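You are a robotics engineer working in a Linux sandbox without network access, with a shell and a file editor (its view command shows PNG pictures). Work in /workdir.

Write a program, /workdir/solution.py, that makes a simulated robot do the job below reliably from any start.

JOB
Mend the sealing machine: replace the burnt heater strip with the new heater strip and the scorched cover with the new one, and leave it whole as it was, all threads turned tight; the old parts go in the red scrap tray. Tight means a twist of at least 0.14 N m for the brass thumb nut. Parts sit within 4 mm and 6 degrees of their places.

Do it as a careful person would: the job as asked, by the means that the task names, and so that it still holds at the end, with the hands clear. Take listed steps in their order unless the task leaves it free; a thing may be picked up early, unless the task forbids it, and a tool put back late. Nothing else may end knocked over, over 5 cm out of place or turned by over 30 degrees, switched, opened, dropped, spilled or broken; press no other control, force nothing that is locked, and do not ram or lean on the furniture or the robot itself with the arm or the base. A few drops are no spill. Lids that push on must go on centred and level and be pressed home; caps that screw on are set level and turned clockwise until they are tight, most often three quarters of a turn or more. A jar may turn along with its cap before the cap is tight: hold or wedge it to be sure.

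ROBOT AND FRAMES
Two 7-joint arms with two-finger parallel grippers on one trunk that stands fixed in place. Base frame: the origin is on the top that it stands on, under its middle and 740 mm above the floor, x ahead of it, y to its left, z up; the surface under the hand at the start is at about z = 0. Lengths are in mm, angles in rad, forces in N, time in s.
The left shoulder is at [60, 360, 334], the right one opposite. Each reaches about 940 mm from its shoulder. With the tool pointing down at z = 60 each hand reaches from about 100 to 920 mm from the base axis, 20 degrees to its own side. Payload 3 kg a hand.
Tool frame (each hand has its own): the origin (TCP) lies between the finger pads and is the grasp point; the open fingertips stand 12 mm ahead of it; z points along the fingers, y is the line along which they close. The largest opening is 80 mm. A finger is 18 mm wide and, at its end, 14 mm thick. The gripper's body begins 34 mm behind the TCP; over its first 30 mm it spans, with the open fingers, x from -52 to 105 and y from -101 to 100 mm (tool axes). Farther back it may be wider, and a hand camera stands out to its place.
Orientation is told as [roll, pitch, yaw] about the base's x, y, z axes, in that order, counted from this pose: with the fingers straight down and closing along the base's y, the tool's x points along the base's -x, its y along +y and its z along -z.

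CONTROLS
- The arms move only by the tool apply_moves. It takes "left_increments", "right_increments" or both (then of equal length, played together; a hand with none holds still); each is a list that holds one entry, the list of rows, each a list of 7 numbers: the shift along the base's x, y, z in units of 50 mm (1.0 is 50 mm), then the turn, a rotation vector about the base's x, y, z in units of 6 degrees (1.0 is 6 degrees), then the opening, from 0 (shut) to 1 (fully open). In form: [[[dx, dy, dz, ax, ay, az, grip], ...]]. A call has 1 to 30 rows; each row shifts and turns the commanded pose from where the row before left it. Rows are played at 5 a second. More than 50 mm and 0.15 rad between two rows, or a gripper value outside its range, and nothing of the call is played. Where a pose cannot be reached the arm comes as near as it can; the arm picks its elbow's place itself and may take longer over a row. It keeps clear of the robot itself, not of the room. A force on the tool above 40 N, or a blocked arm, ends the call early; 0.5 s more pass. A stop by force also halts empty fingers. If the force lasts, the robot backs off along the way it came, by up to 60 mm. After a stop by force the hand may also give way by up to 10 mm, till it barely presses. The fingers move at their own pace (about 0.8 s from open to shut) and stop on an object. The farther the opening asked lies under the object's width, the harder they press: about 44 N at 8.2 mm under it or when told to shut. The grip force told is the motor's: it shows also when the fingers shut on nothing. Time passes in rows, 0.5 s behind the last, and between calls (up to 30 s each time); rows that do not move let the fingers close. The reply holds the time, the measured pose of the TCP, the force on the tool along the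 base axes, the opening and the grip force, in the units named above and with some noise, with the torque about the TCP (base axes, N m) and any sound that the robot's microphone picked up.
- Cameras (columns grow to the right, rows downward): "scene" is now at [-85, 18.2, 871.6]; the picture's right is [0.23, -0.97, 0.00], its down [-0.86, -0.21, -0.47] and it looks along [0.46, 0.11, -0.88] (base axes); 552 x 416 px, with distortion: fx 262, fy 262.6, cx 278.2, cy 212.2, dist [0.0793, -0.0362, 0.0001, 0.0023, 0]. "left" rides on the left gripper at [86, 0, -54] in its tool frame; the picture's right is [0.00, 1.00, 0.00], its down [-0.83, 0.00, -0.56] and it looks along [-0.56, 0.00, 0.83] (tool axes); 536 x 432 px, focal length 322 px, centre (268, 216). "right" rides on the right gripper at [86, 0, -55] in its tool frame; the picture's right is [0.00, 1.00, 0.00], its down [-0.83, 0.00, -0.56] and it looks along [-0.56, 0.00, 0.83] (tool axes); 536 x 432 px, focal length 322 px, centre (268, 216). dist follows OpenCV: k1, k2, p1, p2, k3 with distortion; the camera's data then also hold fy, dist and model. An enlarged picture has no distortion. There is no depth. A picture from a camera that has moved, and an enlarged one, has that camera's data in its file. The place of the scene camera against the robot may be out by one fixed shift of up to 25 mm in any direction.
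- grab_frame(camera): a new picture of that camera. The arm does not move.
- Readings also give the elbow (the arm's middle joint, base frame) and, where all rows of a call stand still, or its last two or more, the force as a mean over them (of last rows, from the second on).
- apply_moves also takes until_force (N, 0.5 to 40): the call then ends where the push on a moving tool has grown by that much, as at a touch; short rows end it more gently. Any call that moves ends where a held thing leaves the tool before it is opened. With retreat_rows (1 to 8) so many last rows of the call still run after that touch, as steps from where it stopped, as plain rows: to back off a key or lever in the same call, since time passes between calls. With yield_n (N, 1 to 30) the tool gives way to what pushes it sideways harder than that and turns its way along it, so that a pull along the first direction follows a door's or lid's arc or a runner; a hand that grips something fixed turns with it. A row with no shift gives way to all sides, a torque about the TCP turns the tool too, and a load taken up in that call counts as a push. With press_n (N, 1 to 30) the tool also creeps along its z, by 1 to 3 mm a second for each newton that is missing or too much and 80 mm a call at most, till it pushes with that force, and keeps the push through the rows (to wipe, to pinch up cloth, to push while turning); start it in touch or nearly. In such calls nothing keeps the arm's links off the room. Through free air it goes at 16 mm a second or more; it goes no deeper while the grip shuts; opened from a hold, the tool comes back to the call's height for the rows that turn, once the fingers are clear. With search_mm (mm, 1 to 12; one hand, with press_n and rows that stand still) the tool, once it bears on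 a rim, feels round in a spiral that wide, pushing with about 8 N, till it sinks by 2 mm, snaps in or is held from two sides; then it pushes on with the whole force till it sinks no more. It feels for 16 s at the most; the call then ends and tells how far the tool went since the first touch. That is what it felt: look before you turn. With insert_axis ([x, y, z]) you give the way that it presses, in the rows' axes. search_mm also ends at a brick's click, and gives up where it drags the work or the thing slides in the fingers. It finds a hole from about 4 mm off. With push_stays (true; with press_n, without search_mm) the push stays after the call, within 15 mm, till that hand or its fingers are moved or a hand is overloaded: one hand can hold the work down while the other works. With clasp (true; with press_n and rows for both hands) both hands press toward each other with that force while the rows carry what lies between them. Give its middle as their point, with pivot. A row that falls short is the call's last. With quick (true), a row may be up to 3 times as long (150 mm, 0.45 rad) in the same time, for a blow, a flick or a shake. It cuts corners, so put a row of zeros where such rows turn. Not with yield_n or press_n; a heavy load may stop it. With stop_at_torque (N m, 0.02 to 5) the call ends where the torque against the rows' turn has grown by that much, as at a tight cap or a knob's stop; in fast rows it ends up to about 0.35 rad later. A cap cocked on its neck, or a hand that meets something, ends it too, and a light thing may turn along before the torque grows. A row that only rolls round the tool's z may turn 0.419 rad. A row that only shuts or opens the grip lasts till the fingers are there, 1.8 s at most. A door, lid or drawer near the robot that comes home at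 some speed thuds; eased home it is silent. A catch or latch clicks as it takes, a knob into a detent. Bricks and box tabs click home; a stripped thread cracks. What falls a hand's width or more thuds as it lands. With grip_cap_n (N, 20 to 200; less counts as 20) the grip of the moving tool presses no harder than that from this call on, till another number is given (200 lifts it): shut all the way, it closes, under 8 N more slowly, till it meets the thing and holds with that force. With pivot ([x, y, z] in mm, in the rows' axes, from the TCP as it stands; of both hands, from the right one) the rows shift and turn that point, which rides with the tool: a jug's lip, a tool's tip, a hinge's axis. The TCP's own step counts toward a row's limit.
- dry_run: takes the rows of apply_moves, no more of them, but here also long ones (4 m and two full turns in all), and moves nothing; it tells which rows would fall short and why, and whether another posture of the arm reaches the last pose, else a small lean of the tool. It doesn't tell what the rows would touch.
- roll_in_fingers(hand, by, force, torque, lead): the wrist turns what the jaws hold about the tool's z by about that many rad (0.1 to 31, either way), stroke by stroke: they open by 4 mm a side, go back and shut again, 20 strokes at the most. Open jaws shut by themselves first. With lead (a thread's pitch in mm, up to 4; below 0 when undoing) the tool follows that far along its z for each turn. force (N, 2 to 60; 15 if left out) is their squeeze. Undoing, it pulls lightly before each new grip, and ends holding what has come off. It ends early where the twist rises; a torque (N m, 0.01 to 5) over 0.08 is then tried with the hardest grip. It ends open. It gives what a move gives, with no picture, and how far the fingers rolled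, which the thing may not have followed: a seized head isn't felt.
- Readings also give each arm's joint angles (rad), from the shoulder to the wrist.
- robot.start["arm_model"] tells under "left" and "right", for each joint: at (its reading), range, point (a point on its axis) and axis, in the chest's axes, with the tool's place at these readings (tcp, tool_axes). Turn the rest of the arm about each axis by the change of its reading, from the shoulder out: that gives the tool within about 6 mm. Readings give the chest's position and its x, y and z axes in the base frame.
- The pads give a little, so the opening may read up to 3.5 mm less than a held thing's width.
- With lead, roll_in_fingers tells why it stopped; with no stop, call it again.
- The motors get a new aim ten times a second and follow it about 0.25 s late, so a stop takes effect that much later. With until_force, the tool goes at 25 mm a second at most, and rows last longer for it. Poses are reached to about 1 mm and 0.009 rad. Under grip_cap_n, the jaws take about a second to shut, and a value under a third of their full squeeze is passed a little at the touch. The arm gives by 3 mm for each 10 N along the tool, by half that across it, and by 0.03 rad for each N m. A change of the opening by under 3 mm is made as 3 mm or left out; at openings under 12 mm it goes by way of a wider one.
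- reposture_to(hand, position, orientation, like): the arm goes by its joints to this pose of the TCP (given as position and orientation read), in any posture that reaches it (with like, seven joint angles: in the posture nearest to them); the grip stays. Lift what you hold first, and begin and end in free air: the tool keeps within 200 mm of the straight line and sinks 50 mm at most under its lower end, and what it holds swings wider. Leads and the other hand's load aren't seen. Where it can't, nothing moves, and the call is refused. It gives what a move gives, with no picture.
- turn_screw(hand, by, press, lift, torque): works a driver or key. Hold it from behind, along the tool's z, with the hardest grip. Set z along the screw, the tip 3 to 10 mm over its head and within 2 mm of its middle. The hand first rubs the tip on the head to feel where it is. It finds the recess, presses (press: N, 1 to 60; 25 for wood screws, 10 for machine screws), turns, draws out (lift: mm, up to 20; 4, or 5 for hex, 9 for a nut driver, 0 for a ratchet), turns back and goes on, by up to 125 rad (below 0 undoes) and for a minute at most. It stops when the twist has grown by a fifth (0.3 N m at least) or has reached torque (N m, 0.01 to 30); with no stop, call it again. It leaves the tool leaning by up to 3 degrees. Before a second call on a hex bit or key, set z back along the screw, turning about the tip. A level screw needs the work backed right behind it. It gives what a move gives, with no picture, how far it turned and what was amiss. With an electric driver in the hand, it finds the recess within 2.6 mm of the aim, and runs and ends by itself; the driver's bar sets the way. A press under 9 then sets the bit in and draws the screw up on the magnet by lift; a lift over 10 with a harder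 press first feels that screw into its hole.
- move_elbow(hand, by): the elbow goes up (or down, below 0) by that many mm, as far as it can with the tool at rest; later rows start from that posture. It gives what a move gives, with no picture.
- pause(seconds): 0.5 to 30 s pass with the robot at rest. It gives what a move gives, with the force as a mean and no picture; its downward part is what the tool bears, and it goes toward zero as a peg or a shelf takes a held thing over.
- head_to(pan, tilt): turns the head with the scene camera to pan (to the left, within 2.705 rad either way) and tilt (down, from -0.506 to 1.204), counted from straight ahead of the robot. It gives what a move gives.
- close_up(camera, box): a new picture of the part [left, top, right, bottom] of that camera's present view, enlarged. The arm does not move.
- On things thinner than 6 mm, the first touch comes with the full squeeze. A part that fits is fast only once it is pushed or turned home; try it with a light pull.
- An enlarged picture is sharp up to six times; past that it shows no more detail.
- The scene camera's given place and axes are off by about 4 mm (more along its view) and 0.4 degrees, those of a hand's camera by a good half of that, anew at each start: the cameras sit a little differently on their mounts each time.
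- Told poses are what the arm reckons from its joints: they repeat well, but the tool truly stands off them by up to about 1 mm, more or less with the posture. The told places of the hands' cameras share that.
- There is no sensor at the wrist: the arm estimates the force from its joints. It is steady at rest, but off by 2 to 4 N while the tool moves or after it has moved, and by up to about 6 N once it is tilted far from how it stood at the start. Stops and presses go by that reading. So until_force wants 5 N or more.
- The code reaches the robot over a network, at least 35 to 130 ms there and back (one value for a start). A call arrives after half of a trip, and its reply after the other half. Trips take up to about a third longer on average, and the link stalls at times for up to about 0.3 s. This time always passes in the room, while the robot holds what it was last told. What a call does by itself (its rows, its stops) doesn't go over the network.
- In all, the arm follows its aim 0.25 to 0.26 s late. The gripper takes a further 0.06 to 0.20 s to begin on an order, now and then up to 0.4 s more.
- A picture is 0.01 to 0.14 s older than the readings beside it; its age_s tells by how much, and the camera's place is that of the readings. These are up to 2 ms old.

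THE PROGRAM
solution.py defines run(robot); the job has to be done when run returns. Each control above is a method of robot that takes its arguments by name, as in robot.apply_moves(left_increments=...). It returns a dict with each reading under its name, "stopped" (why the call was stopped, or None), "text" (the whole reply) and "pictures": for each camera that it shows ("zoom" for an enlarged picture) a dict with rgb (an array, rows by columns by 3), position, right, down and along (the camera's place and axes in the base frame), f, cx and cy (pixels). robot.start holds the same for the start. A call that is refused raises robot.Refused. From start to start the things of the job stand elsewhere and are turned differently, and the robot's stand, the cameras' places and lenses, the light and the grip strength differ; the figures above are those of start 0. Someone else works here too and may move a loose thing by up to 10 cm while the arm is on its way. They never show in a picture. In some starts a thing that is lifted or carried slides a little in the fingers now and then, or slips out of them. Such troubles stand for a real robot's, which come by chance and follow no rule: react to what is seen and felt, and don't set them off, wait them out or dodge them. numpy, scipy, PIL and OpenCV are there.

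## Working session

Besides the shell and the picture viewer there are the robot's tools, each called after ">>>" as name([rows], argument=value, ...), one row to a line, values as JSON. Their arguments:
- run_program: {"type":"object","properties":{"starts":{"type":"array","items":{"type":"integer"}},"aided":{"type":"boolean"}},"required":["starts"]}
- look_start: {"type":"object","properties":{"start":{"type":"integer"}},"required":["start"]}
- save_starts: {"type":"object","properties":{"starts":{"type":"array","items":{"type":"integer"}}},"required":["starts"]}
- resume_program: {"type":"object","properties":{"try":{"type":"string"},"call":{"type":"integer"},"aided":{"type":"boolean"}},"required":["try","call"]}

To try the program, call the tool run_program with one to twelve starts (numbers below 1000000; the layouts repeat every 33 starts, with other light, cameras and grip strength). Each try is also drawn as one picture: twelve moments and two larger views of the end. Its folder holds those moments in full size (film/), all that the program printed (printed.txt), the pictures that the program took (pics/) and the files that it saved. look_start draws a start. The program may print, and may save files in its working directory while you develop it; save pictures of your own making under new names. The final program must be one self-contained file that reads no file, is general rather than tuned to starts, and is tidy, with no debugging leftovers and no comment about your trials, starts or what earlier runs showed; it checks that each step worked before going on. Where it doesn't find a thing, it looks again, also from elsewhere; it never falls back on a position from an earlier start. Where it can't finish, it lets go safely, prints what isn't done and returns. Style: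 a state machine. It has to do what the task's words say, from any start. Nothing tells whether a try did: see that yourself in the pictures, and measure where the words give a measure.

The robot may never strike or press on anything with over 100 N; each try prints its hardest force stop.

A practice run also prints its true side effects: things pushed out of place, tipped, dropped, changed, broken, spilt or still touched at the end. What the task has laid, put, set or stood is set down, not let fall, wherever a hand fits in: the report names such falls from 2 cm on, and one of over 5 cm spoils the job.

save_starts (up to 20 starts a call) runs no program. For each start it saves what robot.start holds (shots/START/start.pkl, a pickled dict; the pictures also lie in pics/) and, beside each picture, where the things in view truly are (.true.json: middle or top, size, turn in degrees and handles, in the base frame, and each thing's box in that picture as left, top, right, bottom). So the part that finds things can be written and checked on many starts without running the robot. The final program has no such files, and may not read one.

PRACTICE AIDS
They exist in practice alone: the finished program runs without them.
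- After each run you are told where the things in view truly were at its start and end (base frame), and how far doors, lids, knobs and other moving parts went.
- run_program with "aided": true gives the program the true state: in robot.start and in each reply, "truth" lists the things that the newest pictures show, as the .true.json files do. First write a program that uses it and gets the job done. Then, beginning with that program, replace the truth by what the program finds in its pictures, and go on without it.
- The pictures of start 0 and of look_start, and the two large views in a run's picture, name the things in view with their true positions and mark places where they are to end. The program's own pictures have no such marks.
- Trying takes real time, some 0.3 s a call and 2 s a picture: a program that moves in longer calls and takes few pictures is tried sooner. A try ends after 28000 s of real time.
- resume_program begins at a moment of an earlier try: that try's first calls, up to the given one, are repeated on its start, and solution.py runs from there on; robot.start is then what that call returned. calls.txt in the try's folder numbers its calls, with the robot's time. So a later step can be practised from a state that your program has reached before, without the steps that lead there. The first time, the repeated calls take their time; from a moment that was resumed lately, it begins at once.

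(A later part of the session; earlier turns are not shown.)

```bash
cd /workdir; cat src/c_vision.py src/d_hand.py
```

```text
# ----------------------------------------------------------------------------------------------------------- vision

Fit = namedtuple("Fit", "pose support merit spread")
Marks = namedtuple("Marks", "points tangents")
LYING = (2.0, 2.0, 0, 0, 0, 1.5)


class View:
    """A picture with the pose of its camera, the solids that stand in its way, and the table's colour in it."""

    def __init__(self, picture, camera, screens=(), white=None):
        self.rgb = np.asarray(picture["rgb"], np.float32)
        self.f, self.middle = float(picture["f"]), np.array([picture["cx"], picture["cy"]], float) - 0.5
        self.camera, self.screens = camera, list(screens)
        self.size = np.array(self.rgb.shape[1::-1])
        self.tone = cv2.GaussianBlur(np.sqrt(self.rgb / np.percentile(self.rgb, 90) + 0.02), (0, 0), 0.6)
        logs = np.log(cv2.GaussianBlur(self.rgb, (0, 0), 1.0) + 4)
        hues = logs[..., ::2] - logs[..., 1:2]
        self.white = np.median(hues[:300], axis=(0, 1)) if white is None else white
        self.hues = (hues - self.white).astype(np.float32)

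    def pixels(self, points):
        local = moved(inv(self.camera), points)
        return self.middle + self.f * local[..., :2] / np.maximum(local[..., 2:], 1e-3)

    def inside(self, pixels, margin):
        return ((pixels > margin) & (pixels < self.size - 1 - margin)).all(-1)

    def open_to(self, points, things, margin):
        """Which points are hidden by none of the things, each a pair of solids and a pose, grown by the margin."""
        free = np.ones(len(points), bool)
        for solids, pose in things:
            eye, local = moved(inv(pose), self.camera[:3, 3]), moved(inv(pose), points)
            for planes in (solid.planes for solid in solids if solid.planes is not None):
                gap = planes[:, :3] @ eye + planes[:, 3] - margin
                rate = (eye - local) @ planes[:, :3].T
                reach = gap / np.where(np.abs(rate) < 1e-9, 1e-9, rate)
                enter, leave = np.where(rate > 0, reach, 0).max(1), np.where(rate > 0, 1, np.minimum(reach, 1)).min(1)
                free &= enter >= leave
        return free


def sample(image, pixels):
    pixels = np.asarray(pixels, np.float32)
    return cv2.remap(image, pixels[..., 0], pixels[..., 1], cv2.INTER_LINEAR, borderMode=cv2.BORDER_REPLICATE)


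def likeness(hues, tint):
    """From 0 to 1, how near each of the hues is to the tint."""
    return np.exp(-((hues - tint) ** 2).sum(-1) / (2 * (0.05 + 0.15 * np.linalg.norm(tint)) ** 2), dtype="f")


def visible_marks(view, solids, pose, others=(), spacing=7.0):
    """Points on the edges that the view should show, in the thing's own frame; spacing is in pixels."""
    eye = moved(inv(pose), view.camera[:3, 3])
    rows = [np.zeros((0, 9))]
    for start, end, face, other_face, radius in (edge for solid in solids for edge in solid.edges):
        facing = int(face @ (eye - start) > 0) + int(other_face @ (eye - start) > 0)
        if facing == 0 or (facing == 2 and (radius > 0.9 or face @ other_face > 0.7)):
            continue
        middle, length, tangent = (start + end) / 2, np.linalg.norm(end - start), unit(end - start)
        extent = length * view.f / np.linalg.norm(eye - middle)
        count = int(np.clip(round(extent / spacing), extent > 1.2, 80))
        sharp = middle + np.outer((np.arange(count) + 0.5) / max(count, 1) - 0.5, tangent) * max(length - 2 * radius, 0)
        outward = face + other_face
        grazing = unit(np.cross(middle - eye, tangent) if facing == 1 else outward)
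        rounded = sharp + radius * (grazing * np.sign(grazing @ outward) - outward)
        rows.append(np.c_[sharp, rounded, np.tile(tangent, (count, 1))])
    sharp, points, tangents = np.split(np.concatenate(rows), 3, 1)
    world = moved(pose, sharp + 0.8 * unit(eye - sharp))
    keep = view.inside(view.pixels(world), 3) & (np.abs((unit(points - eye) * tangents).sum(1)) < 0.95)
    keep &= view.open_to(world, [(solids, pose), *others], -0.15) & view.open_to(world, view.screens, 1.2)
    return Marks(points[keep], tangents[keep])


def edge_profiles(view, pose, marks, reach):
    """For each mark: the edge strength across it, pixel by pixel, and how far each of six motions shifts it."""
    here = view.pixels(moved(pose, marks.points))
    along = unit(view.pixels(moved(pose, marks.points + 0.1 * marks.tangents)) - here)
    across = along[:, ::-1] * (1, -1)
    shifts = np.stack([((view.pixels(moved(pose @ nudge(0.01 * step), marks.points)) - here) * across).sum(1) / 0.01
                       for step in np.eye(6)], 1)
    line = here[:, None] + np.arange(-reach - 1, reach + 2)[:, None] * across[:, None]
    tone = sum(sample(view.tone, line + side * along[:, None]) for side in (-2, -1, 0, 1, 2)) / 5
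    return np.linalg.norm(tone[:, 2:] - tone[:, :-2], axis=2), shifts


def nearest_edges(strength, reach):
    """The offset and the strength of the best edge near the middle of each profile."""
    before, at, after = strength[:, :-2], strength[:, 1:-1], strength[:, 2:]
    offsets = np.arange(1 - reach, reach) + 0.5 * (after - before) / np.maximum(2 * at - before - after, 1e-6)
    peak = np.where((at >= before) & (at > after), at, 0)
    best = np.argmax(np.sqrt(peak) * np.exp(-0.5 * (np.clip(offsets, -9, 9) / 1.6) ** 2), 1)[:, None]
    return np.take_along_axis(offsets, best, 1)[:, 0], np.take_along_axis(peak, best, 1)[:, 0]


def sweep(views, marks, pose, spans):
    """The motion, within the spans, that lays the marks on the most edge."""
    reach = 45
    strength, shifts = map(np.concatenate, zip(*(edge_profiles(v, pose, m, reach) for v, m in zip(views, marks))))
    steps = np.ceil(spans * np.abs(shifts).max(0) / 1.8)
    while np.prod(2 * steps + 1) * len(shifts) > 6e6:
        steps[np.argmax(steps)] -= 1
    grid = np.array(list(itertools.product(*(np.linspace(-s, s, 2 * int(n) + 1) * (n > 0)
                                             for s, n in zip(spans, steps)))))
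    blur = np.median(np.linalg.norm(shifts * spans / np.maximum(steps, 1), axis=1)) / 3
    edge = strength / (strength + 0.06)
    edge = gaussian_filter1d(edge - gaussian_filter1d(edge, 4, axis=1), max(blur, 0.3), axis=1)
    columns = np.clip(np.rint(grid @ shifts.T).astype(int) + reach, 0, 2 * reach)
    weight = 1 / np.sqrt(((np.abs(unit(shifts[:, :3]) @ unit(shifts[:, :3]).T)) > 0.9).sum(1).clip(8))
    score = edge[np.arange(len(shifts)), columns] @ weight / weight.sum()
    return grid[np.argmax(score - 0.002 * ((grid / np.maximum(spans, 1e-9)) ** 2).sum(1))]


def fit(views, solids, pose, spans=LYING, others=(), loose=None):
    """Lay a thing's edges on those in the views.

    spans tells how far it may be off in each of the six motions of its own frame; loose may free further motions for
    the last, fine steps. The result holds the share of the marks that found an edge (support), the same with weak
    edges counting less (merit), and how well each motion is known.
    """
    spans = np.array(spans, float)
    doubt = np.maximum(spans, 1e-4) if loose is None else np.maximum(spans, loose).clip(1e-4)
    total, first = np.zeros(6), pose
    for round_ in range(5):
        if round_ < 2:
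            marks = [visible_marks(view, solids, pose, others) for view in views]
            views, marks = [v for v, m in zip(views, marks) if len(m.points)], [m for m in marks if len(m.points)]
            if sum(len(m.points) for m in marks) < 6:
                return Fit(first, 0.0, 0.0, np.full(6, np.inf))
        if round_ == 0:
            step = sweep(views, marks, pose, spans)
        else:
            strength, shifts = map(np.concatenate, zip(*(edge_profiles(v, pose, m, 4) for v, m in zip(views, marks))))
            offset, peak = nearest_edges(strength, 4)
            step, leeway = np.zeros(6), np.maximum(1.2, 0.35 * np.linalg.norm(shifts[:, :3], axis=1))
            for scale in np.outer((1.0, 0.7, 0.5), leeway):
                weight = peak ** 2 / (peak ** 2 + 0.04 ** 2) / (1 + ((offset - shifts @ step) / scale) ** 2) ** 2
                normal = shifts.T @ (shifts * weight[:, None]) + np.diag(1 / doubt ** 2)
                step = np.linalg.solve(normal, shifts.T @ (weight * offset) - total / doubt ** 2)
        pose, total = pose @ nudge(step), total + step
    peak *= np.abs(offset - shifts @ step) < np.maximum(leeway, np.minimum(2.2 * leeway - 1.2, 3))
    crosswise = np.abs(np.concatenate([m.tangents for m in marks])[:, 1]) > 0.7

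    def share(found, prior, count):
        """The few crosswise marks alone tell the place along a long thing, so they count for a third."""
        return sum(part * (found[group].sum() + prior * count) / (group.sum() + count)
                   for part, group in ((1 / 3, crosswise), (2 / 3, ~crosswise)))

    return Fit(pose, share(peak > 0.02, 0.6, 2), share(peak ** 2 / (peak ** 2 + 0.06 ** 2), 0.3, 8),
               np.sqrt(np.diag(inv(normal))))


def face_of(part):
    """Corners of the patch that has the part's colour."""
    if part.face is None:
        return part.solids[0].corners[4:]
    x, y, z = part.face
    return np.array([(-x, -y, z), (x, -y, z), (x, y, z), (-x, y, z)], float)


def colour_share(views, part, pose, others=()):
    """The share of the part's visible face that has its colour."""
    if part.tint is None:
        return 1.0
    a, b, _, d = face_of(part)
    steps = np.linspace(0.1, 0.9, 9)
    points = moved(pose, [a + i * (b - a) + j * (d - a) + (0, 0, 0.5) for i in steps for j in steps])
    alike = []
    for view in views:
        pixels = view.pixels(points)
        shown = view.inside(pixels, 1) & view.open_to(points, [*view.screens, *others, (part.solids, pose)], 0)
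        alike.extend(likeness(sample(view.hues, pixels[None])[0, shown], part.tint) > 0.2)
    return np.mean(alike) if len(alike) > 3 else 1.0


def stencil(count, grain, outlines):
    """Lines (pairs of ends) and filled polygons drawn on a square that wraps round its corner."""
    canvas = np.zeros((count, count), np.uint8)
    for outline in outlines:
        points = np.rint((outline / grain + count // 2) * 16).astype(np.int32)
        if len(points) == 2:
            cv2.line(canvas, *map(tuple, points.tolist()), 255, 1, cv2.LINE_AA, 4)
        else:
            cv2.fillConvexPoly(canvas, points, 255, cv2.LINE_AA, 4)
    return np.fft.ifftshift(canvas).astype(np.float32) / 255


def candidates(view, part, guess, reach, swing, most=6):
    """The likeliest level poses of a part within reach (mm) and swing (degrees) of the guess, and at its height."""
    grain = part.grain
    count = next_fast_len(int((2 * reach + 1.15 * part.length + 30) / grain))
    axis = (np.arange(count) - count // 2) * grain
    plan = np.stack(np.meshgrid(axis, axis), -1)
    blur = max(0.4 * grain * view.f / np.linalg.norm(view.camera[:3, 3] - guess[:3, 3]), 0.3)

    def from_above(image, height):
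        points = np.dstack([plan + guess[:2, 3], np.full((count, count), guess[2, 3] + height)])
        pixels = view.pixels(points)
        free = view.open_to(points[::4, ::4].reshape(-1, 3), view.screens, 2).reshape(points[::4, ::4].shape[:2])
        shown = view.inside(pixels, 2) & free.repeat(4, 0).repeat(4, 1)[:count, :count]
        return sample(cv2.GaussianBlur(image, (0, 0), blur), pixels), shown

    layers = {}
    for edge in (edge for solid in part.solids for edge in solid.edges if edge.face[2] > 0.9):
        if part.length < 30 or np.linalg.norm(edge.end - edge.start) > 15:
            direction = np.angle(complex(*(edge.end - edge.start)[:2])) % np.pi
            layers.setdefault(edge.start[2], {}).setdefault(round(direction, 2), []).append([edge.start, edge.end])
    fields = {}
    for height in layers:
        tone, shown = from_above(view.tone, height)
        slope = cv2.Sobel(tone, -1, 1, 0) / 8 + 1j * cv2.Sobel(tone, -1, 0, 1) / 8
        fields[height] = fft2(-(slope ** 2).sum(2) / ((np.abs(slope) ** 2).sum(2) + 0.025 ** 2) * shown)
    if part.tint is not None:
        like, shown = from_above(likeness(view.hues, part.tint), face_of(part)[0, 2])
        colour = fft2(np.where(shown, like, 0.2))

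    turns = 0 if part in NUTS else int(swing * np.radians(part.length) / grain / 3)
    yaws = heading(guess) + swing * np.arange(-turns, turns + 1) / max(turns, 1)
    scores = []
    for yaw in yaws:
        def drawn(outlines):
            return stencil(count, grain, [moved(flat(yaw=yaw), outline)[:, :2] for outline in outlines])
        patterns = {height: sum(drawn(lines) * np.exp(2j * (direction + np.radians(yaw)), dtype=np.complex64)
                                for direction, lines in groups.items()) for height, groups in layers.items()}
        spectrum = sum(fields[height] * fft2(pattern).conj() for height, pattern in patterns.items())
        spectrum /= sum(np.abs(pattern).sum() for pattern in patterns.values())
        if part.tint is not None:
            face = face_of(part)
            inner = drawn([face])
            ring = drawn([face + 26 * np.sign(face)]) - drawn([face + 14 * np.sign(face)])
            spectrum += colour * fft2(inner / inner.sum() - 0.6 * ring / ring.sum()).conj()
        scores.append(ifft2(spectrum).real)
    best, yaw_index = np.max(scores, 0), np.argmax(scores, 0)
    peaks = np.argwhere((best == maximum_filter(best, 5)) & (np.linalg.norm(plan, axis=2) < reach))
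    peaks = sorted(map(tuple, peaks), key=lambda peak: -best[peak])[:most]
    return [flat(*(plan[peak] + guess[:2, 3]), guess[2, 3], yaws[yaw_index[peak]]) for peak in peaks]
# ------------------------------------------------------------------------------------------------------------ a hand

FULL_OPENING = 80.0
ROWS_A_CALL = 30


class Setback(Exception):
    """Something went otherwise than planned; the step may be tried again."""


class Lost(Setback):
    """A thing is not where it should be, and this hand has to look for it near that pose."""

    def __init__(self, hand, part, near, how):
        super().__init__(f"the {part.name} {how}")
        self.hand, self.part, self.near = hand, part, near


class Hand:
    """An arm with its gripper and its camera.

    aim and opening are what it was last told. load is the part that it holds, and held is that part's pose in the
    tool's frame.
    """

    def __init__(self, robot, side, readings):
        self.robot, self.side, self.readings = robot, side, readings
        self.sign = 1 if side == "left" else -1
        self.shoulder = np.array([60.0, 360.0 * self.sign, 334.0])
        self.aim, self.opening = self.pose, min(self.read("width"), FULL_OPENING)
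        self.mount = self.white = self.load = self.held = None
        self.heard = ""

    def read(self, name):
        return self.readings[f"{self.side}_{name}"]

    @property
    def pose(self):
        turn = Rotation.from_euler("xyz", self.read("orientation")).as_matrix()
        return rigid(turn @ FINGERS_DOWN, self.read("position"))

    def call(self, control, **arguments):
        reply = getattr(self.robot, control)(**arguments)
        self.readings.update(reply)
        self.heard += str(reply.get("heard", ""))
        return reply

    def bearing(self, pose):
        """The direction from the shoulder to a pose, in degrees."""
        return np.degrees(np.arctan2(*(pose[:3, 3] - self.shoulder)[1::-1]))

    def wrist_yaw(self, pose):
        """The tool's yaw, counted the way round that the wrist can turn."""
        middle = self.bearing(pose) - 45 * self.sign
        return middle + wrap(np.degrees(np.arctan2(-pose[0, 1], pose[1, 1])) - middle)

    def between(self, start, end, shares):
        """Poses at these shares of the straight way from start to end."""
        yaw, turn = self.wrist_yaw(start), self.wrist_yaw(end) - self.wrist_yaw(start)
        first, last = flat(yaw=-yaw) @ rigid(start[:3, :3]), flat(yaw=-yaw - turn) @ rigid(end[:3, :3])
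        tip, shift = np.degrees(turn_between(first, last)), end[:3, 3] - start[:3, 3]
        return [flat(*(start[:3, 3] + s * shift), yaw + s * turn) @ nudge([0, 0, 0, *(s * tip)]) @ first
                for s in shares]

    def swing(self, start, end):
        """The degrees that the tool turns from start to end."""
        return max(abs(self.wrist_yaw(end) - self.wrist_yaw(start)),
                   np.degrees(np.linalg.norm(turn_between(start, end))))

    def trace(self, corners, pace, turn=7.0):
        """Poses along a way through the corners, at most pace (mm) and turn (degrees) apart."""
        poses = []
        for start, end in zip(corners, corners[1:]):
            count = int(max(np.linalg.norm((end - start)[:3, 3]) / pace, self.swing(start, end) / turn) - 1e-6) + 1
            poses += self.between(start, end, np.arange(1, count + 1) / count)
        return poses

    def increments(self, steps):
        before = [self.aim] + [pose for pose, _ in steps]
        rows = [[*(pose - last)[:3, 3] / 50, *np.degrees(turn_between(last, pose)) / 6, opening / FULL_OPENING]
                for last, (pose, opening) in zip(before, steps)]
        return {f"{self.side}_increments": [np.array(rows).tolist()]}

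    def reaches(self, poses):
        """How many of the poses the arm would reach, one after the other."""
        report = self.robot.dry_run(**self.increments([(pose, self.opening) for pose in poses]))["text"]
        short = re.search(r"row (\d+)", report)
        return int(short.group(1)) - 1 if short else len(poses)

    def play(self, steps, **options):
        """Go through the steps, each a pose and an opening. Tells whether it was stopped on the way."""
        for first in range(0, len(steps), ROWS_A_CALL):
            batch = steps[first:first + ROWS_A_CALL]
            reply = self.call("apply_moves", **self.increments(batch), **options)
            halted = bool(reply["stopped"]) or any("out of reach" in key for key in reply)
            self.aim, self.opening = batch[-1]
            if halted or np.linalg.norm((self.pose - self.aim)[:3, 3]) > 5:
                self.aim = self.pose
            if self.load and self.read("width") < self.load.hold.width - 4:
                part, self.load = self.load, None
                raise Lost(self, part, self.pose @ self.held, "has left the fingers")
            if halted:
                return True
        return False

    def follow(self, poses, opening=None, **options):
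        return self.play([(pose, self.opening if opening is None else opening) for pose in poses], **options)

    def move(self, *corners, pace=40.0, **options):
        """Go straight from corner to corner, and wait a row at each so that it is not cut."""
        return self.follow(self.trace([self.aim, *(pose for pose in corners for _ in range(2))], pace), **options)

    def feel(self, rise, pace=0.7, force=6.0):
        """Go slowly up or down. Tells whether that much force came up before the end."""
        return self.move(raised(self.aim, rise), pace=pace, until_force=force)

    def creep(self, goal, slow=4.0, force=8.0):
        """Go toward a goal till that much force comes up, over the last stretch at a slow pace."""
        way = (goal - self.aim)[:3, 3]
        near = flat(*-unit(way) * min(slow, np.linalg.norm(way))) @ goal
        self.follow(self.trace([self.aim, near], 2.5) + self.trace([near, goal, goal], 0.7), until_force=force)

    def grip(self, opening):
        self.follow([self.aim] * 2, opening)

    def grip_nothing(self, opening):
        self.load = None
        self.grip(opening)

    def rolled(self, degrees, opening):
        """Steps that roll the tool about its own axis, clockwise as seen from behind it."""
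        count = int(abs(degrees) / 23) + 1
        return [(self.aim @ flat(yaw=degrees * (i + 1) / count), opening) for i in range(count)]

    def twist(self):
        """The torque about the upright, as the mean of a few readings."""
        return np.mean([self.call("pause", seconds=0.5)[f"{self.side}_torque"][2] for _ in range(3)])

    def settle(self, goal, points, tolerance=0.35, tries=6):
        """Come down onto the goal, aiming off against the joints' play till the points (tool frame) are there."""
        aim = goal
        for _ in range(tries):
            if self.move(raised(aim, 3), aim):
                raise Setback(f"the {self.side} hand was stopped on its way")
            if np.linalg.norm((moved(goal, points) - moved(self.pose, points))[:, :2], axis=1).max() < tolerance:
                return
            turn = Rotation.from_rotvec(0.75 * turn_between(self.pose, goal)).as_matrix()
            aim = rigid(turn @ aim[:3, :3], aim[:3, 3] + 0.75 * (goal - self.pose)[:3, 3])

    def take_posture(self, joints):
        """Keep the tool where it is, and bring the arm near these joint angles."""
        orientation = Rotation.from_matrix(self.aim[:3, :3] @ FINGERS_DOWN).as_euler("xyz")
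        self.call("reposture_to", hand=self.side, position=self.aim[:3, 3].tolist(),
                  orientation=orientation.tolist(), like=list(joints))
        self.aim = self.pose

    def raise_elbow(self):
        """The elbow sinks sideways with every sweep of the arm, which costs the wrist some of its range."""
        if abs(self.read("joint angles")[2]) > 0.6:
            self.call("move_elbow", hand=self.side, by=120)
            self.aim = self.pose

    def calibrate(self):
        """Find the camera's true place on the gripper from where it sees the open fingers. Tells whether it did."""
        picture = self.call("grab_frame", camera=self.side)["pictures"][self.side]
        axes = Rotation.from_matrix(np.array([picture["right"], picture["down"], picture["along"]]).T).as_matrix()
        view = View(picture, inv(self.pose) @ rigid(axes, picture["position"]))
        pads = fit([view], pad_lines(FULL_OPENING), np.eye(4), (8, 8, 8, 0, 0, 0), loose=(0, 0, 0, 0.3, 0.05, 0.3))
        if pads.support > 0.75:
            self.mount, self.white = inv(pads.pose) @ view.camera, view.white
        return self.mount is not None

    def view(self, box=None):
        """What the hand's camera sees, or the box of it enlarged."""
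        if box is None:
            picture = self.call("grab_frame", camera=self.side)["pictures"][self.side]
        else:
            picture = self.call("close_up", camera=self.side, box=box)["pictures"]["zoom"]
        return View(picture, self.pose @ self.mount, [(fingers(self.read("width")), self.pose)], self.white)
```

```bash
cd /workdir; cat src/e_room.py src/f_looking.py src/g_handling.py
```

```text
# -------------------------------------------------------------------------------------------- the room and its ways

CELL, MAP_CORNER, MAP_CELLS = 4.0, np.array([-100.0, -800.0]), (220, 400)
# How far (mm) a load may slide down in the fingers on the way, and how far (degrees) it may tip.
MOST_SLIDE, MOST_TIP = 3.0, 14.0


def skin(solids, spacing=9.0):
    """Points spread over the edges and faces of the solids."""
    lines = [np.linspace(a, b, int(np.linalg.norm(b - a) / spacing) + 2)
             for solid in solids for face in ConvexHull(solid.corners).simplices
             for a, b in itertools.combinations(solid.corners[face], 2)]
    points = np.concatenate([corners_of(solids), *lines])
    return points[np.unique(np.rint(points / spacing), axis=0, return_index=True)[1]]


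def spread_out(points, poses):
    """The points at each of the poses, as an array of poses by four by points."""
    return np.array(poses, np.float32) @ np.c_[points, np.ones(len(points))].T.astype(np.float32)


def planes_of(things):
    """The planes of each solid of the things, in the base frame."""
    return [(solid.planes @ inv(pose)).astype(np.float32)
            for solids, pose in things for solid in solids if solid.planes is not None]


def gaps(points, poses, things):
    """For each pose of the points, how far they keep from the things."""
    cloud = spread_out(points, poses)
    return np.min([(planes @ cloud).max(1).min(1) for planes in planes_of(things)], axis=0)


def relief(things, margin):
    """A map of how high the things stand, each grown by the margin."""
    x, y = (MAP_CORNER + CELL * np.indices(MAP_CELLS).reshape(2, -1).T).T.astype(np.float32)
    heights = np.zeros(len(x))
    for a, b, c, d in (planes.T[..., None] for planes in planes_of(things)):
        upper = c[:, 0] > -1e-4
        meets = (margin - d - a * x - b * y) / np.where(np.abs(c) < 1e-4, 1e-4, c)
        top = meets[upper].min(0)
        heights = np.maximum(heights, np.where(top > meets[~upper].max(0), top, 0))
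    return heights.reshape(MAP_CELLS)


def elbow_slack(hand, pose):
    """How much nearer to the shoulder the wrist could come before the elbow is fully bent."""
    axis = pose[..., :3, 2]
    inward = hand.shoulder - (pose[..., :3, 3] - 207 * axis)
    aside = inward - axis * (inward * axis).sum(-1, keepdims=True)
    return np.linalg.norm(inward - 88 * unit(aside), axis=-1) - 212


class Room:
    """Where each thing was last seen or left, and how a hand gets past them."""

    def __init__(self):
        self.at = {}
        self.body = skin(HAND_BODY)
        self.leaflet = [ALL_THINGS], np.eye(4)

    def on_sealer(self, pose):
        x, y, z = (inv(self.at[SEALER]) @ pose)[:3, 3]
        return abs(x) < 150 and -85 < y < 35 and DECK - 5 < z < 90

    def in_tray(self, part):
        if part not in self.at:
            return False
        x, y, z = np.abs(moved(inv(self.at[TRAY]) @ self.at[part], part.bulk.corners)).max(0)
        return x < 152 and y < 72 and z < 45

    def seat(self, part):
        return self.at[SEALER] @ part.seat

    def seated(self, part):
        """Whether a part lies on its seat; a nut may still stand at the top of its thread."""
        if part not in self.at:
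            return False
        local = inv(self.seat(part)) @ self.at[part]
        if part in NUTS:
            return part.round and np.linalg.norm(local[:2, 3]) < 4 and local[2, 3] < THREAD_LENGTH + 3
        ends = moved(local, [(s * part.length / 2, 0, 0) for s in SIDES])
        return abs(local[0, 3]) < 3.5 and np.abs(ends[:, 1:]).max() < 4 and local[2, 2] > 0.99

    def nut_rests(self):
        return [self.at[SEALER] @ rest for rest in NUT_RESTS]

    def parked(self, nut):
        return nut in self.at and nut.round and any(distance(rest, self.at[nut]) < 8 for rest in self.nut_rests())

    def note(self, part, pose):
        """Keep a thing's new pose; what lies on the sealer goes along with it."""
        if part is SEALER and SEALER in self.at:
            for rider in [other for other, place in self.at.items() if self.on_sealer(place)]:
                self.at[rider] = pose @ inv(self.at[SEALER]) @ self.at[rider]
        self.at[part] = pose

    def things(self, *without):
        """The solids of what may hide a thing or stand in the way, each with its pose."""
        known = [(TRAY_WALLS if part is TRAY else part.solids, pose)
                 for part, pose in self.at.items() if part not in without]
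        return known + ([(SEALER_ARM, self.at[SEALER])] if SEALER in self.at else [])

    def bounds(self):
        """The room that a hand stays out of."""
        return [(FIXTURES, np.eye(4)), self.leaflet]

    def admits(self, hand, poses):
        """Whether the hand's body is clear of everything at these poses, and within the arm's range."""
        slack = elbow_slack(hand, np.array(poses))
        return (-12 < slack.min() and slack.max() < 520
                and gaps(self.body, poses, [([TABLE], np.eye(4)), *self.bounds(), *self.things()]).min() > 2)

    def ways(self, hand, goal):
        """Ways over all things to the goal, from the best on: short, easy for the arm, and low if it has a load."""
        slid = [flat(z=MOST_SLIDE) @ pitched(tip) @ hand.held for tip in both(MOST_TIP)] if hand.load else []
        load = [moved(held, skin([hand.load.bulk])) for held in slid]
        points = np.concatenate([self.body, skin(fingers(hand.read("width"))), *load])
        ground = np.maximum(relief(self.bounds(), -1), relief([([LOW_THINGS], np.eye(4)), *self.things()], 9))
        start, found = hand.aim, []
        shares = np.linspace(0, 1, int(max(distance(start, goal) / 24, hand.swing(start, goal) / 6.9)) + 2)
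        straight = np.array(hand.between(start, goal, shares))
        sideways = unit(np.cross((0, 0, 1), (goal - start)[:3, 3]))
        for turning in ((0, 1), (0, 0.5), (0.5, 1)):
            turned = np.array(hand.between(start, goal, np.interp(shares, turning, (0, 1))))
            for aside, where in itertools.product((0, -40, 40, -90, 90, -150, 150, -220, 220), (0.5, 0.25, 0.75)):
                poses = turned.copy()
                poses[:, :3, 3] = straight[:, :3, 3] + np.outer(np.interp(shares, (0, where, 1), (0, aside, 0)), sideways)
                x, y, z, _ = spread_out(points, poses).swapaxes(0, 1)
                cells = tuple(np.rint((along - corner) / CELL).astype(int).clip(0, count - 1)
                              for along, corner, count in zip((x, y), MAP_CORNER, MAP_CELLS))
                sunk = ground[cells] - z
                poses[:, 2, 3] += maximum_filter1d(sunk[:, sunk[0] < 200].max(1).clip(0), 3)
                way = [start, *poses, goal]
                length = np.linalg.norm(np.diff(np.array(way)[:, :3, 3], axis=0), axis=1).sum()
                cramped = np.maximum(10 - elbow_slack(hand, poses), 0).max() ** 2
                fall = 6 * poses[:, 2, 3].mean() if hand.load else 0
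                if poses[:, 2, 3].max() < 460:
                    found.append((length + cramped + fall + 30 * (turning != (0, 1)), way))
        return [way for _, way in sorted(found, key=lambda entry: entry[0])]

    def route(self, hand, goal, then=()):
        """A way to the goal that the arm can follow, and go on from to the poses in then; or None."""
        ways = self.ways(hand, goal) if self.admits(hand, [goal, *then]) else []
        for way in ways[:3] + ways[3:30:4]:
            poses = [*way[1:-2:len(way) // 12 + 1], way[-2], goal, *then]
            if hand.reaches(poses) == len(poses):
                return way
        return None

    def travel(self, hand, goal, then=(), opening=None):
        """Take the hand to the goal if there is a way, and tell whether there was."""
        way = self.route(hand, goal, then)
        if way and hand.follow(hand.trace([*way[:2], *way[1:-1], *way[-2:], goal], 40), opening):
            raise Setback(f"the {hand.side} hand was stopped on its way")
        return way is not None
# ---------------------------------------------------------------------------------------------------- finding things

# Where the camera goes, about the place where a thing went missing; and the heights at which it is looked for.
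SEARCH_ROUND = ((0, 0), (0, -90), (-80, 0), (0, 90), (80, 0), (0, -230), (0, 230), (-150, -130), (-150, 130),
                (190, -130), (190, 130))
SEARCH_HEIGHTS = (3, 19, 35, 52, 70)


def lookouts(hand, place, away):
    """Tool poses from which the camera looks at a place from that far away, the steepest views first."""
    for lean, yaw in itertools.product((30, 10, -10), (0, hand.bearing(place))):
        tool = tool_at(yaw=yaw, lean=lean)
        yield flat(*place[:3, 3] - moved(tool @ hand.mount, (0, 0, away))) @ tool


def rested(pose):
    """A pose that is nearly level and nearly on one of the surfaces, laid on that surface."""
    height = min(SURFACES, key=lambda z: abs(z - pose[2, 3]))
    return level(pose, height) if abs(height - pose[2, 3]) < 3.1 and tilt(pose) < 3 else pose


class Looker:
    """Both hands, and how they keep track of the things with their cameras."""

    def __init__(self, robot):
        readings = dict(robot.start)
        self.left, self.right = Hand(robot, "left", readings), Hand(robot, "right", readings)
        self.room = Room()
        self.at = self.room.at

    def go(self, hand, goal, **options):
        if not self.room.travel(hand, goal, **options):
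            raise Setback(f"the {hand.side} hand finds no way")

    def look_at(self, hand, place, away):
        """Turn the hand's camera on a place. Tells whether the hand got there."""
        opening = None if hand.load else FULL_OPENING
        return any(self.room.travel(hand, pose, opening=opening) for pose in lookouts(hand, place, away))

    def look(self, hand, box=None):
        """A view from the hand; a whole one also tells anew how its load lies in the fingers."""
        view = hand.view(box)
        if hand.load and box is None:
            self.check_hold(hand, view)
        if hand.load:
            view.screens.append(([hand.load.bulk], hand.pose @ hand.held))
        return view

    def check_hold(self, hand, view):
        """Find how the load lies in the fingers. It may have slid down, and tipped about the line between them."""
        part = hand.load
        spans = (0, 0, 2, 0, 0, 0) if part in NUTS else (3, 0, 1.5, 0, 2, 0)
        loose = (0, 0.2, 0, 0, 0, 0) if part in NUTS else (0, 0.3, 0, 0, 0, 0.5)

        def slid(sink, tip):
            seen = fit([view], part.solids, raised(hand.pose @ pitched(tip) @ hand.held, -sink), spans, loose=loose)
            return seen._replace(support=seen.support - 0.003 * (abs(sink) + abs(tip)))

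        best = slid(0, 0)
        if best.support < 0.85:
            tips = (0,) if part in NUTS else range(-12, 13, 4)
            best = max((slid(sink, tip) for sink in (-2, 0, 3, 6, 9) for tip in tips), key=lambda seen: seen.support)
        if best.support > 0.5:
            hand.held = inv(hand.pose) @ best.pose

    def judged(self, views, part, seen):
        """A fit, with no support where the colour is wrong or where the part's twin is known to lie."""
        coloured = colour_share(views, part, seen.pose, self.room.things(part)) > 0.4
        twin = any(other is not part and other.kind == part.kind and distance(place, seen.pose) < 12
                   for other, place in self.at.items())
        return seen if coloured and not twin else seen._replace(support=0.0, merit=0.0)

    def match(self, views, part, pose):
        """Fit a part that lies near a pose, as high and as tilted as that."""
        spans = (4, 4, 0, 0, 0, 0 if part.round else 2 if part.length > 30 else 10)
        seen = fit(views, part.solids, pose, spans, self.room.things(part), loose=(0, 0, 0.7, 0, 0, 0))
        return self.judged(views, part, seen._replace(pose=pose @ level(inv(pose) @ seen.pose, 0)))

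    def scan(self, view, part, guess, reach, swing):
        """Fits of a part at its likeliest places round a guess."""
        found = [self.match([view], part, pose) for pose in candidates(view, part, guess, reach, swing)]
        return [seen for seen in found if seen.spread[:2].max() < 1.5]

    def find(self, hand, part, middle):
        """Look for a part that has not been seen yet, far round the middle of where it belongs."""
        if part not in self.at:
            best = max(self.scan(self.look(hand), part, middle, 180, 35), key=lambda seen: seen.merit, default=None)
            if best is None or best.support < (0.5 if part.tint else 0.65):
                raise Lost(hand, part, middle, "is not in sight")
            self.room.note(part, best.pose)

    def spot(self, hand, part, view=None):
        """See a part where it was left, or else near there. Returns how far it was off."""
        view, known = view or self.look(hand), self.at[part]
        stayed = best = self.match([view], part, known)
        if stayed.support < 0.9:
            best = max([stayed, *self.scan(view, part, known, 130, 20)],
                       key=lambda seen: seen.merit + 0.06 * (seen is stayed))
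        off = distance(best.pose, known) + abs(np.radians(heading(inv(known) @ best.pose))) * part.length / 2
        if best.support < (0.8 if off > 12 else 0.5 if part.tint else 0.65):
            raise Lost(hand, part, known, "is not seen where it was left")
        self.room.note(part, best.pose)
        return off

    def recognise(self, views, part, guess):
        """The best fit to several views of a part that lies anyhow near a guess, and the shape that it has there."""
        found = []
        ways = [(STANDING_NUT, 0), *((LYING_NUT, yaw) for yaw in range(0, 180, 30))]
        for shape, yaw in ways if part in NUTS else [(part.shape, 0)]:
            part.assume(shape)
            others, pose = self.room.things(part), guess @ flat(yaw=yaw)
            if part in NUTS:
                stages = [(6, 6, 10, 0, 0, 0), (2, 2, 2, 0, 0, 0 if part.round else 15)]
            else:
                stages = [(0, 8, 10, 0, 20, 4), (25, 2, 2, 0, 0, 0)] if part.hold else [(12, 12, 0, 0, 0, 3)]
            for spans in stages:
                seen = fit(views, part.solids, pose, spans, others, loose=(3, 3, 3, 4, 4, 2) if part.hold else None)
                pose = seen.pose
            found.append((self.judged(views, part, seen), shape))
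        return max(found, key=lambda entry: entry[0].merit)

    def seek(self, hand, part, near):
        """Look down round a place from one side after the other till the views agree on where a part lies."""
        views, guesses = [], []
        for shift in SEARCH_ROUND:
            place = level(flat(*shift) @ near, 30)
            if self.look_at(hand, place, 220 + 0.6 * part.length):
                views.append(self.look(hand))
                if part in NUTS:
                    part.assume(STANDING_NUT)
                for height in SEARCH_HEIGHTS if part.hold else (0,):
                    guesses += candidates(views[-1], part, level(place, height), 170, 90 if part.hold else 40, 2)
            if len(views) > 2 and guesses:
                found = [self.recognise(views, part, guess) for guess in guesses]
                seen, shape = max(found, key=lambda entry: entry[0].merit)
                guesses = []
                if seen.support > 0.7 and seen.spread[:3].max() < 1.5:
                    part.assume(shape)
                    self.room.note(part, rested(seen.pose))
                    return
        raise Setback(f"the {part.name} is nowhere to be seen")
# ------------------------------------------------------------------------------------------------ taking and putting

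HIGH_HOVER, LOW_HOVER = 85.0, 32.0


class Handler(Looker):
    """What both hands can do with any part."""

    def turns(self, hand, part):
        """The poses that are the same to a part, each with a cost: it is best with the camera toward the own arm."""
        pose = self.at[part]
        if part.round:
            square = heading(self.at[SEALER]) - 90 - heading(pose)
            return [(pose @ flat(yaw=square + yaw), abs(yaw) / 45) for yaw in range(-150, 181, 30)]
        return [(way, abs(wrap(heading(way) - hand.bearing(way))) / 20) for way in (pose, pose @ flat(yaw=180))]

    def grasps(self, hand, part, bound_for):
        """Ways to hold a part, the handiest first: the part's pose, and the tool's pose in that.

        They leave room for the hand, both here and at the poses that the part is bound for.
        """
        along, height, lean, opening, width, side = part.hold
        floor = 0 if moved(self.at[part], part.bulk.corners)[:, 2].min() < 3 else TRAY_FLOOR
        tips = np.r_[skin(fingers(opening), 5), skin(fingers(width + 2), 5)]
        things = [*self.room.things(part), ([TABLE], flat(z=floor))]
        leans = [other for other in range(lean - 40, 39, 8) if other > -12]
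        shifts = (0,) if part in NUTS else (0, 8, -8, -20, 25, -50, 50)
        options = [(cost + abs(other - lean) / 7 + abs(shift) / 25, pose, tool_at(-along - shift, 0, height, 0, other))
                   for pose, cost in self.turns(hand, part) for other in leans for shift in shifts]
        for _, pose, grasp in sorted(options, key=lambda option: option[0]):
            rises = [raised(grasp, rise) for rise in np.arange(0, side - 2 - moved(grasp, tips)[:, 2].min(), 0.5)]
            free = np.flatnonzero(gaps(tips, pose @ np.array(rises), things) > 1) if rises else []
            if len(free) and self.room.admits(hand, [place @ rises[free[0]] for place in (pose, *bound_for)]):
                yield pose, rises[free[0]]

    def hover(self, hand, part, bound_for, skip):
        """Bring the hand over a part, passing by so many ways to hold it. Returns the grasp in the part's frame."""
        grasps = list(itertools.islice(self.grasps(hand, part, bound_for), 14))
        for pose, grasp in grasps[skip:] + grasps[:skip]:
            if self.room.travel(hand, backed(pose @ grasp, HIGH_HOVER), [pose @ grasp], part.hold.opening):
                self.at[part] = pose
                hand.raise_elbow()
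                return grasp
        raise Setback(f"the {hand.side} hand cannot get at the {part.name}")

    def close_in(self, hand, part, grasp):
        """From the hover, bring the open fingers round a part, watching that it stays. Tells whether they are."""
        watched = SEALER if part in STRIPS and self.room.seated(part) else part
        if self.spot(hand, watched) > 8:
            return False
        hand.move(backed(self.at[part] @ grasp, LOW_HOVER))
        if self.spot(hand, watched) > 8:
            return False
        goal = self.at[part] @ grasp
        hand.settle(backed(goal, LOW_HOVER), [(0, 0, 0), (0, 40, 0)], 0.6, 3)
        start = hand.aim
        hand.creep(backed(start, -LOW_HOVER))
        if (inv(goal) @ hand.pose)[2, 3] > -2.5 and self.spot(hand, watched) < 3:
            return True
        hand.move(backed(start, 20))
        return False

    def close_on(self, hand, part):
        """Shut the fingers on a part, which centres and squares it between them. Tells whether they have it."""
        hand.grip(0)
        if abs(hand.read("width") - part.hold.width) > 2.2:
            hand.grip(part.hold.opening)
            return False
        lying = inv(hand.pose) @ self.at.pop(part)
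        hand.load = part
        hand.held = flat(lying[0, 3], 0, lying[2, 3]) @ pitched(np.degrees(np.arctan2(lying[0, 2], lying[2, 2])))
        return True

    def lift(self, hand, part, pull, bound_for=()):
        """Get hold of a part and pull it up with no more than that force. Tells whether it came; if not it is left."""
        for attempt in range(6):
            grasp = self.hover(hand, part, bound_for, max(attempt - 1, 0))
            if self.close_in(hand, part, grasp):
                if self.close_on(hand, part):
                    break
                hand.move(backed(hand.aim, HIGH_HOVER))
        else:
            raise Setback(f"the fingers do not get hold of the {part.name}")
        start = hand.aim
        if hand.feel(24, min(pull / 9, 1.5), pull):
            hand.move(start, pace=2.5, until_force=8)
            self.let_go(hand)
            return False
        hand.move(raised(hand.aim, 10))
        self.look(hand)
        return True

    def take(self, hand, part, pull=12.0, bound_for=()):
        if hand.load is not part and not self.lift(hand, part, pull, bound_for):
            raise Setback(f"the {part.name} does not come free")

    def let_go(self, hand, place=None):
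        """Open the fingers and draw back. The load stays at the place, or else as it was held."""
        part = hand.load
        self.at[part] = hand.pose @ hand.held if place is None else place
        hand.grip_nothing(part.hold.opening)
        hand.move(backed(hand.aim, 20), pace=10)
        hand.move(backed(hand.aim, HIGH_HOVER - 20))

    def lower_onto(self, hand, place, above, tolerance=0.35, slow=30.0):
        """Lower the load from that far above a place till it touches. Returns how far it then is above the place."""
        goal, half = place @ inv(hand.held), hand.load.length / 2
        hand.settle(raised(goal, above), moved(hand.held, [(-half, 0, 0), (half, 0, 0)]), tolerance)
        hand.creep(raised(hand.aim, goal[2, 3] - hand.pose[2, 3] - 3), slow, 6)
        if hand.pose[2, 3] - goal[2, 3] > 1.5:
            self.look(hand)
        return (hand.pose @ hand.held - place)[2, 3]

    def landing(self, hand, place, tip):
        """The load's pose when, tipped by so much, it or the fingers touch the floor of a place."""
        load = corners_of(hand.load.solids)
        pose = place @ pitched(tip) @ flat(z=-load[:, 2].mean())
        points = np.r_[load, moved(inv(hand.held), corners_of(fingers(hand.read("width"))))]
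        return raised(pose, place[2, 3] - moved(pose, points)[:, 2].min())

    def put(self, hand, places, tips=(0,)):
        """Set the load down on the first of the places that the hand can get to."""
        over = 30 + hand.load.length / 14
        for tip, place in itertools.product(tips, places):
            goal = self.landing(hand, place, tip) @ inv(hand.held)
            if self.room.travel(hand, raised(goal, over), [goal]):
                break
        else:
            raise Setback(f"there is no room for the {hand.load.name}")
        self.look(hand)
        if self.lower_onto(hand, self.landing(hand, place, tip), 20, 1.5, 9) > 5:
            hand.move(raised(hand.aim, 25), pace=10)
            raise Setback(f"the {hand.load.name} does not come to lie")
        hand.move(raised(hand.aim, 1.5))
        self.let_go(hand, place)
```

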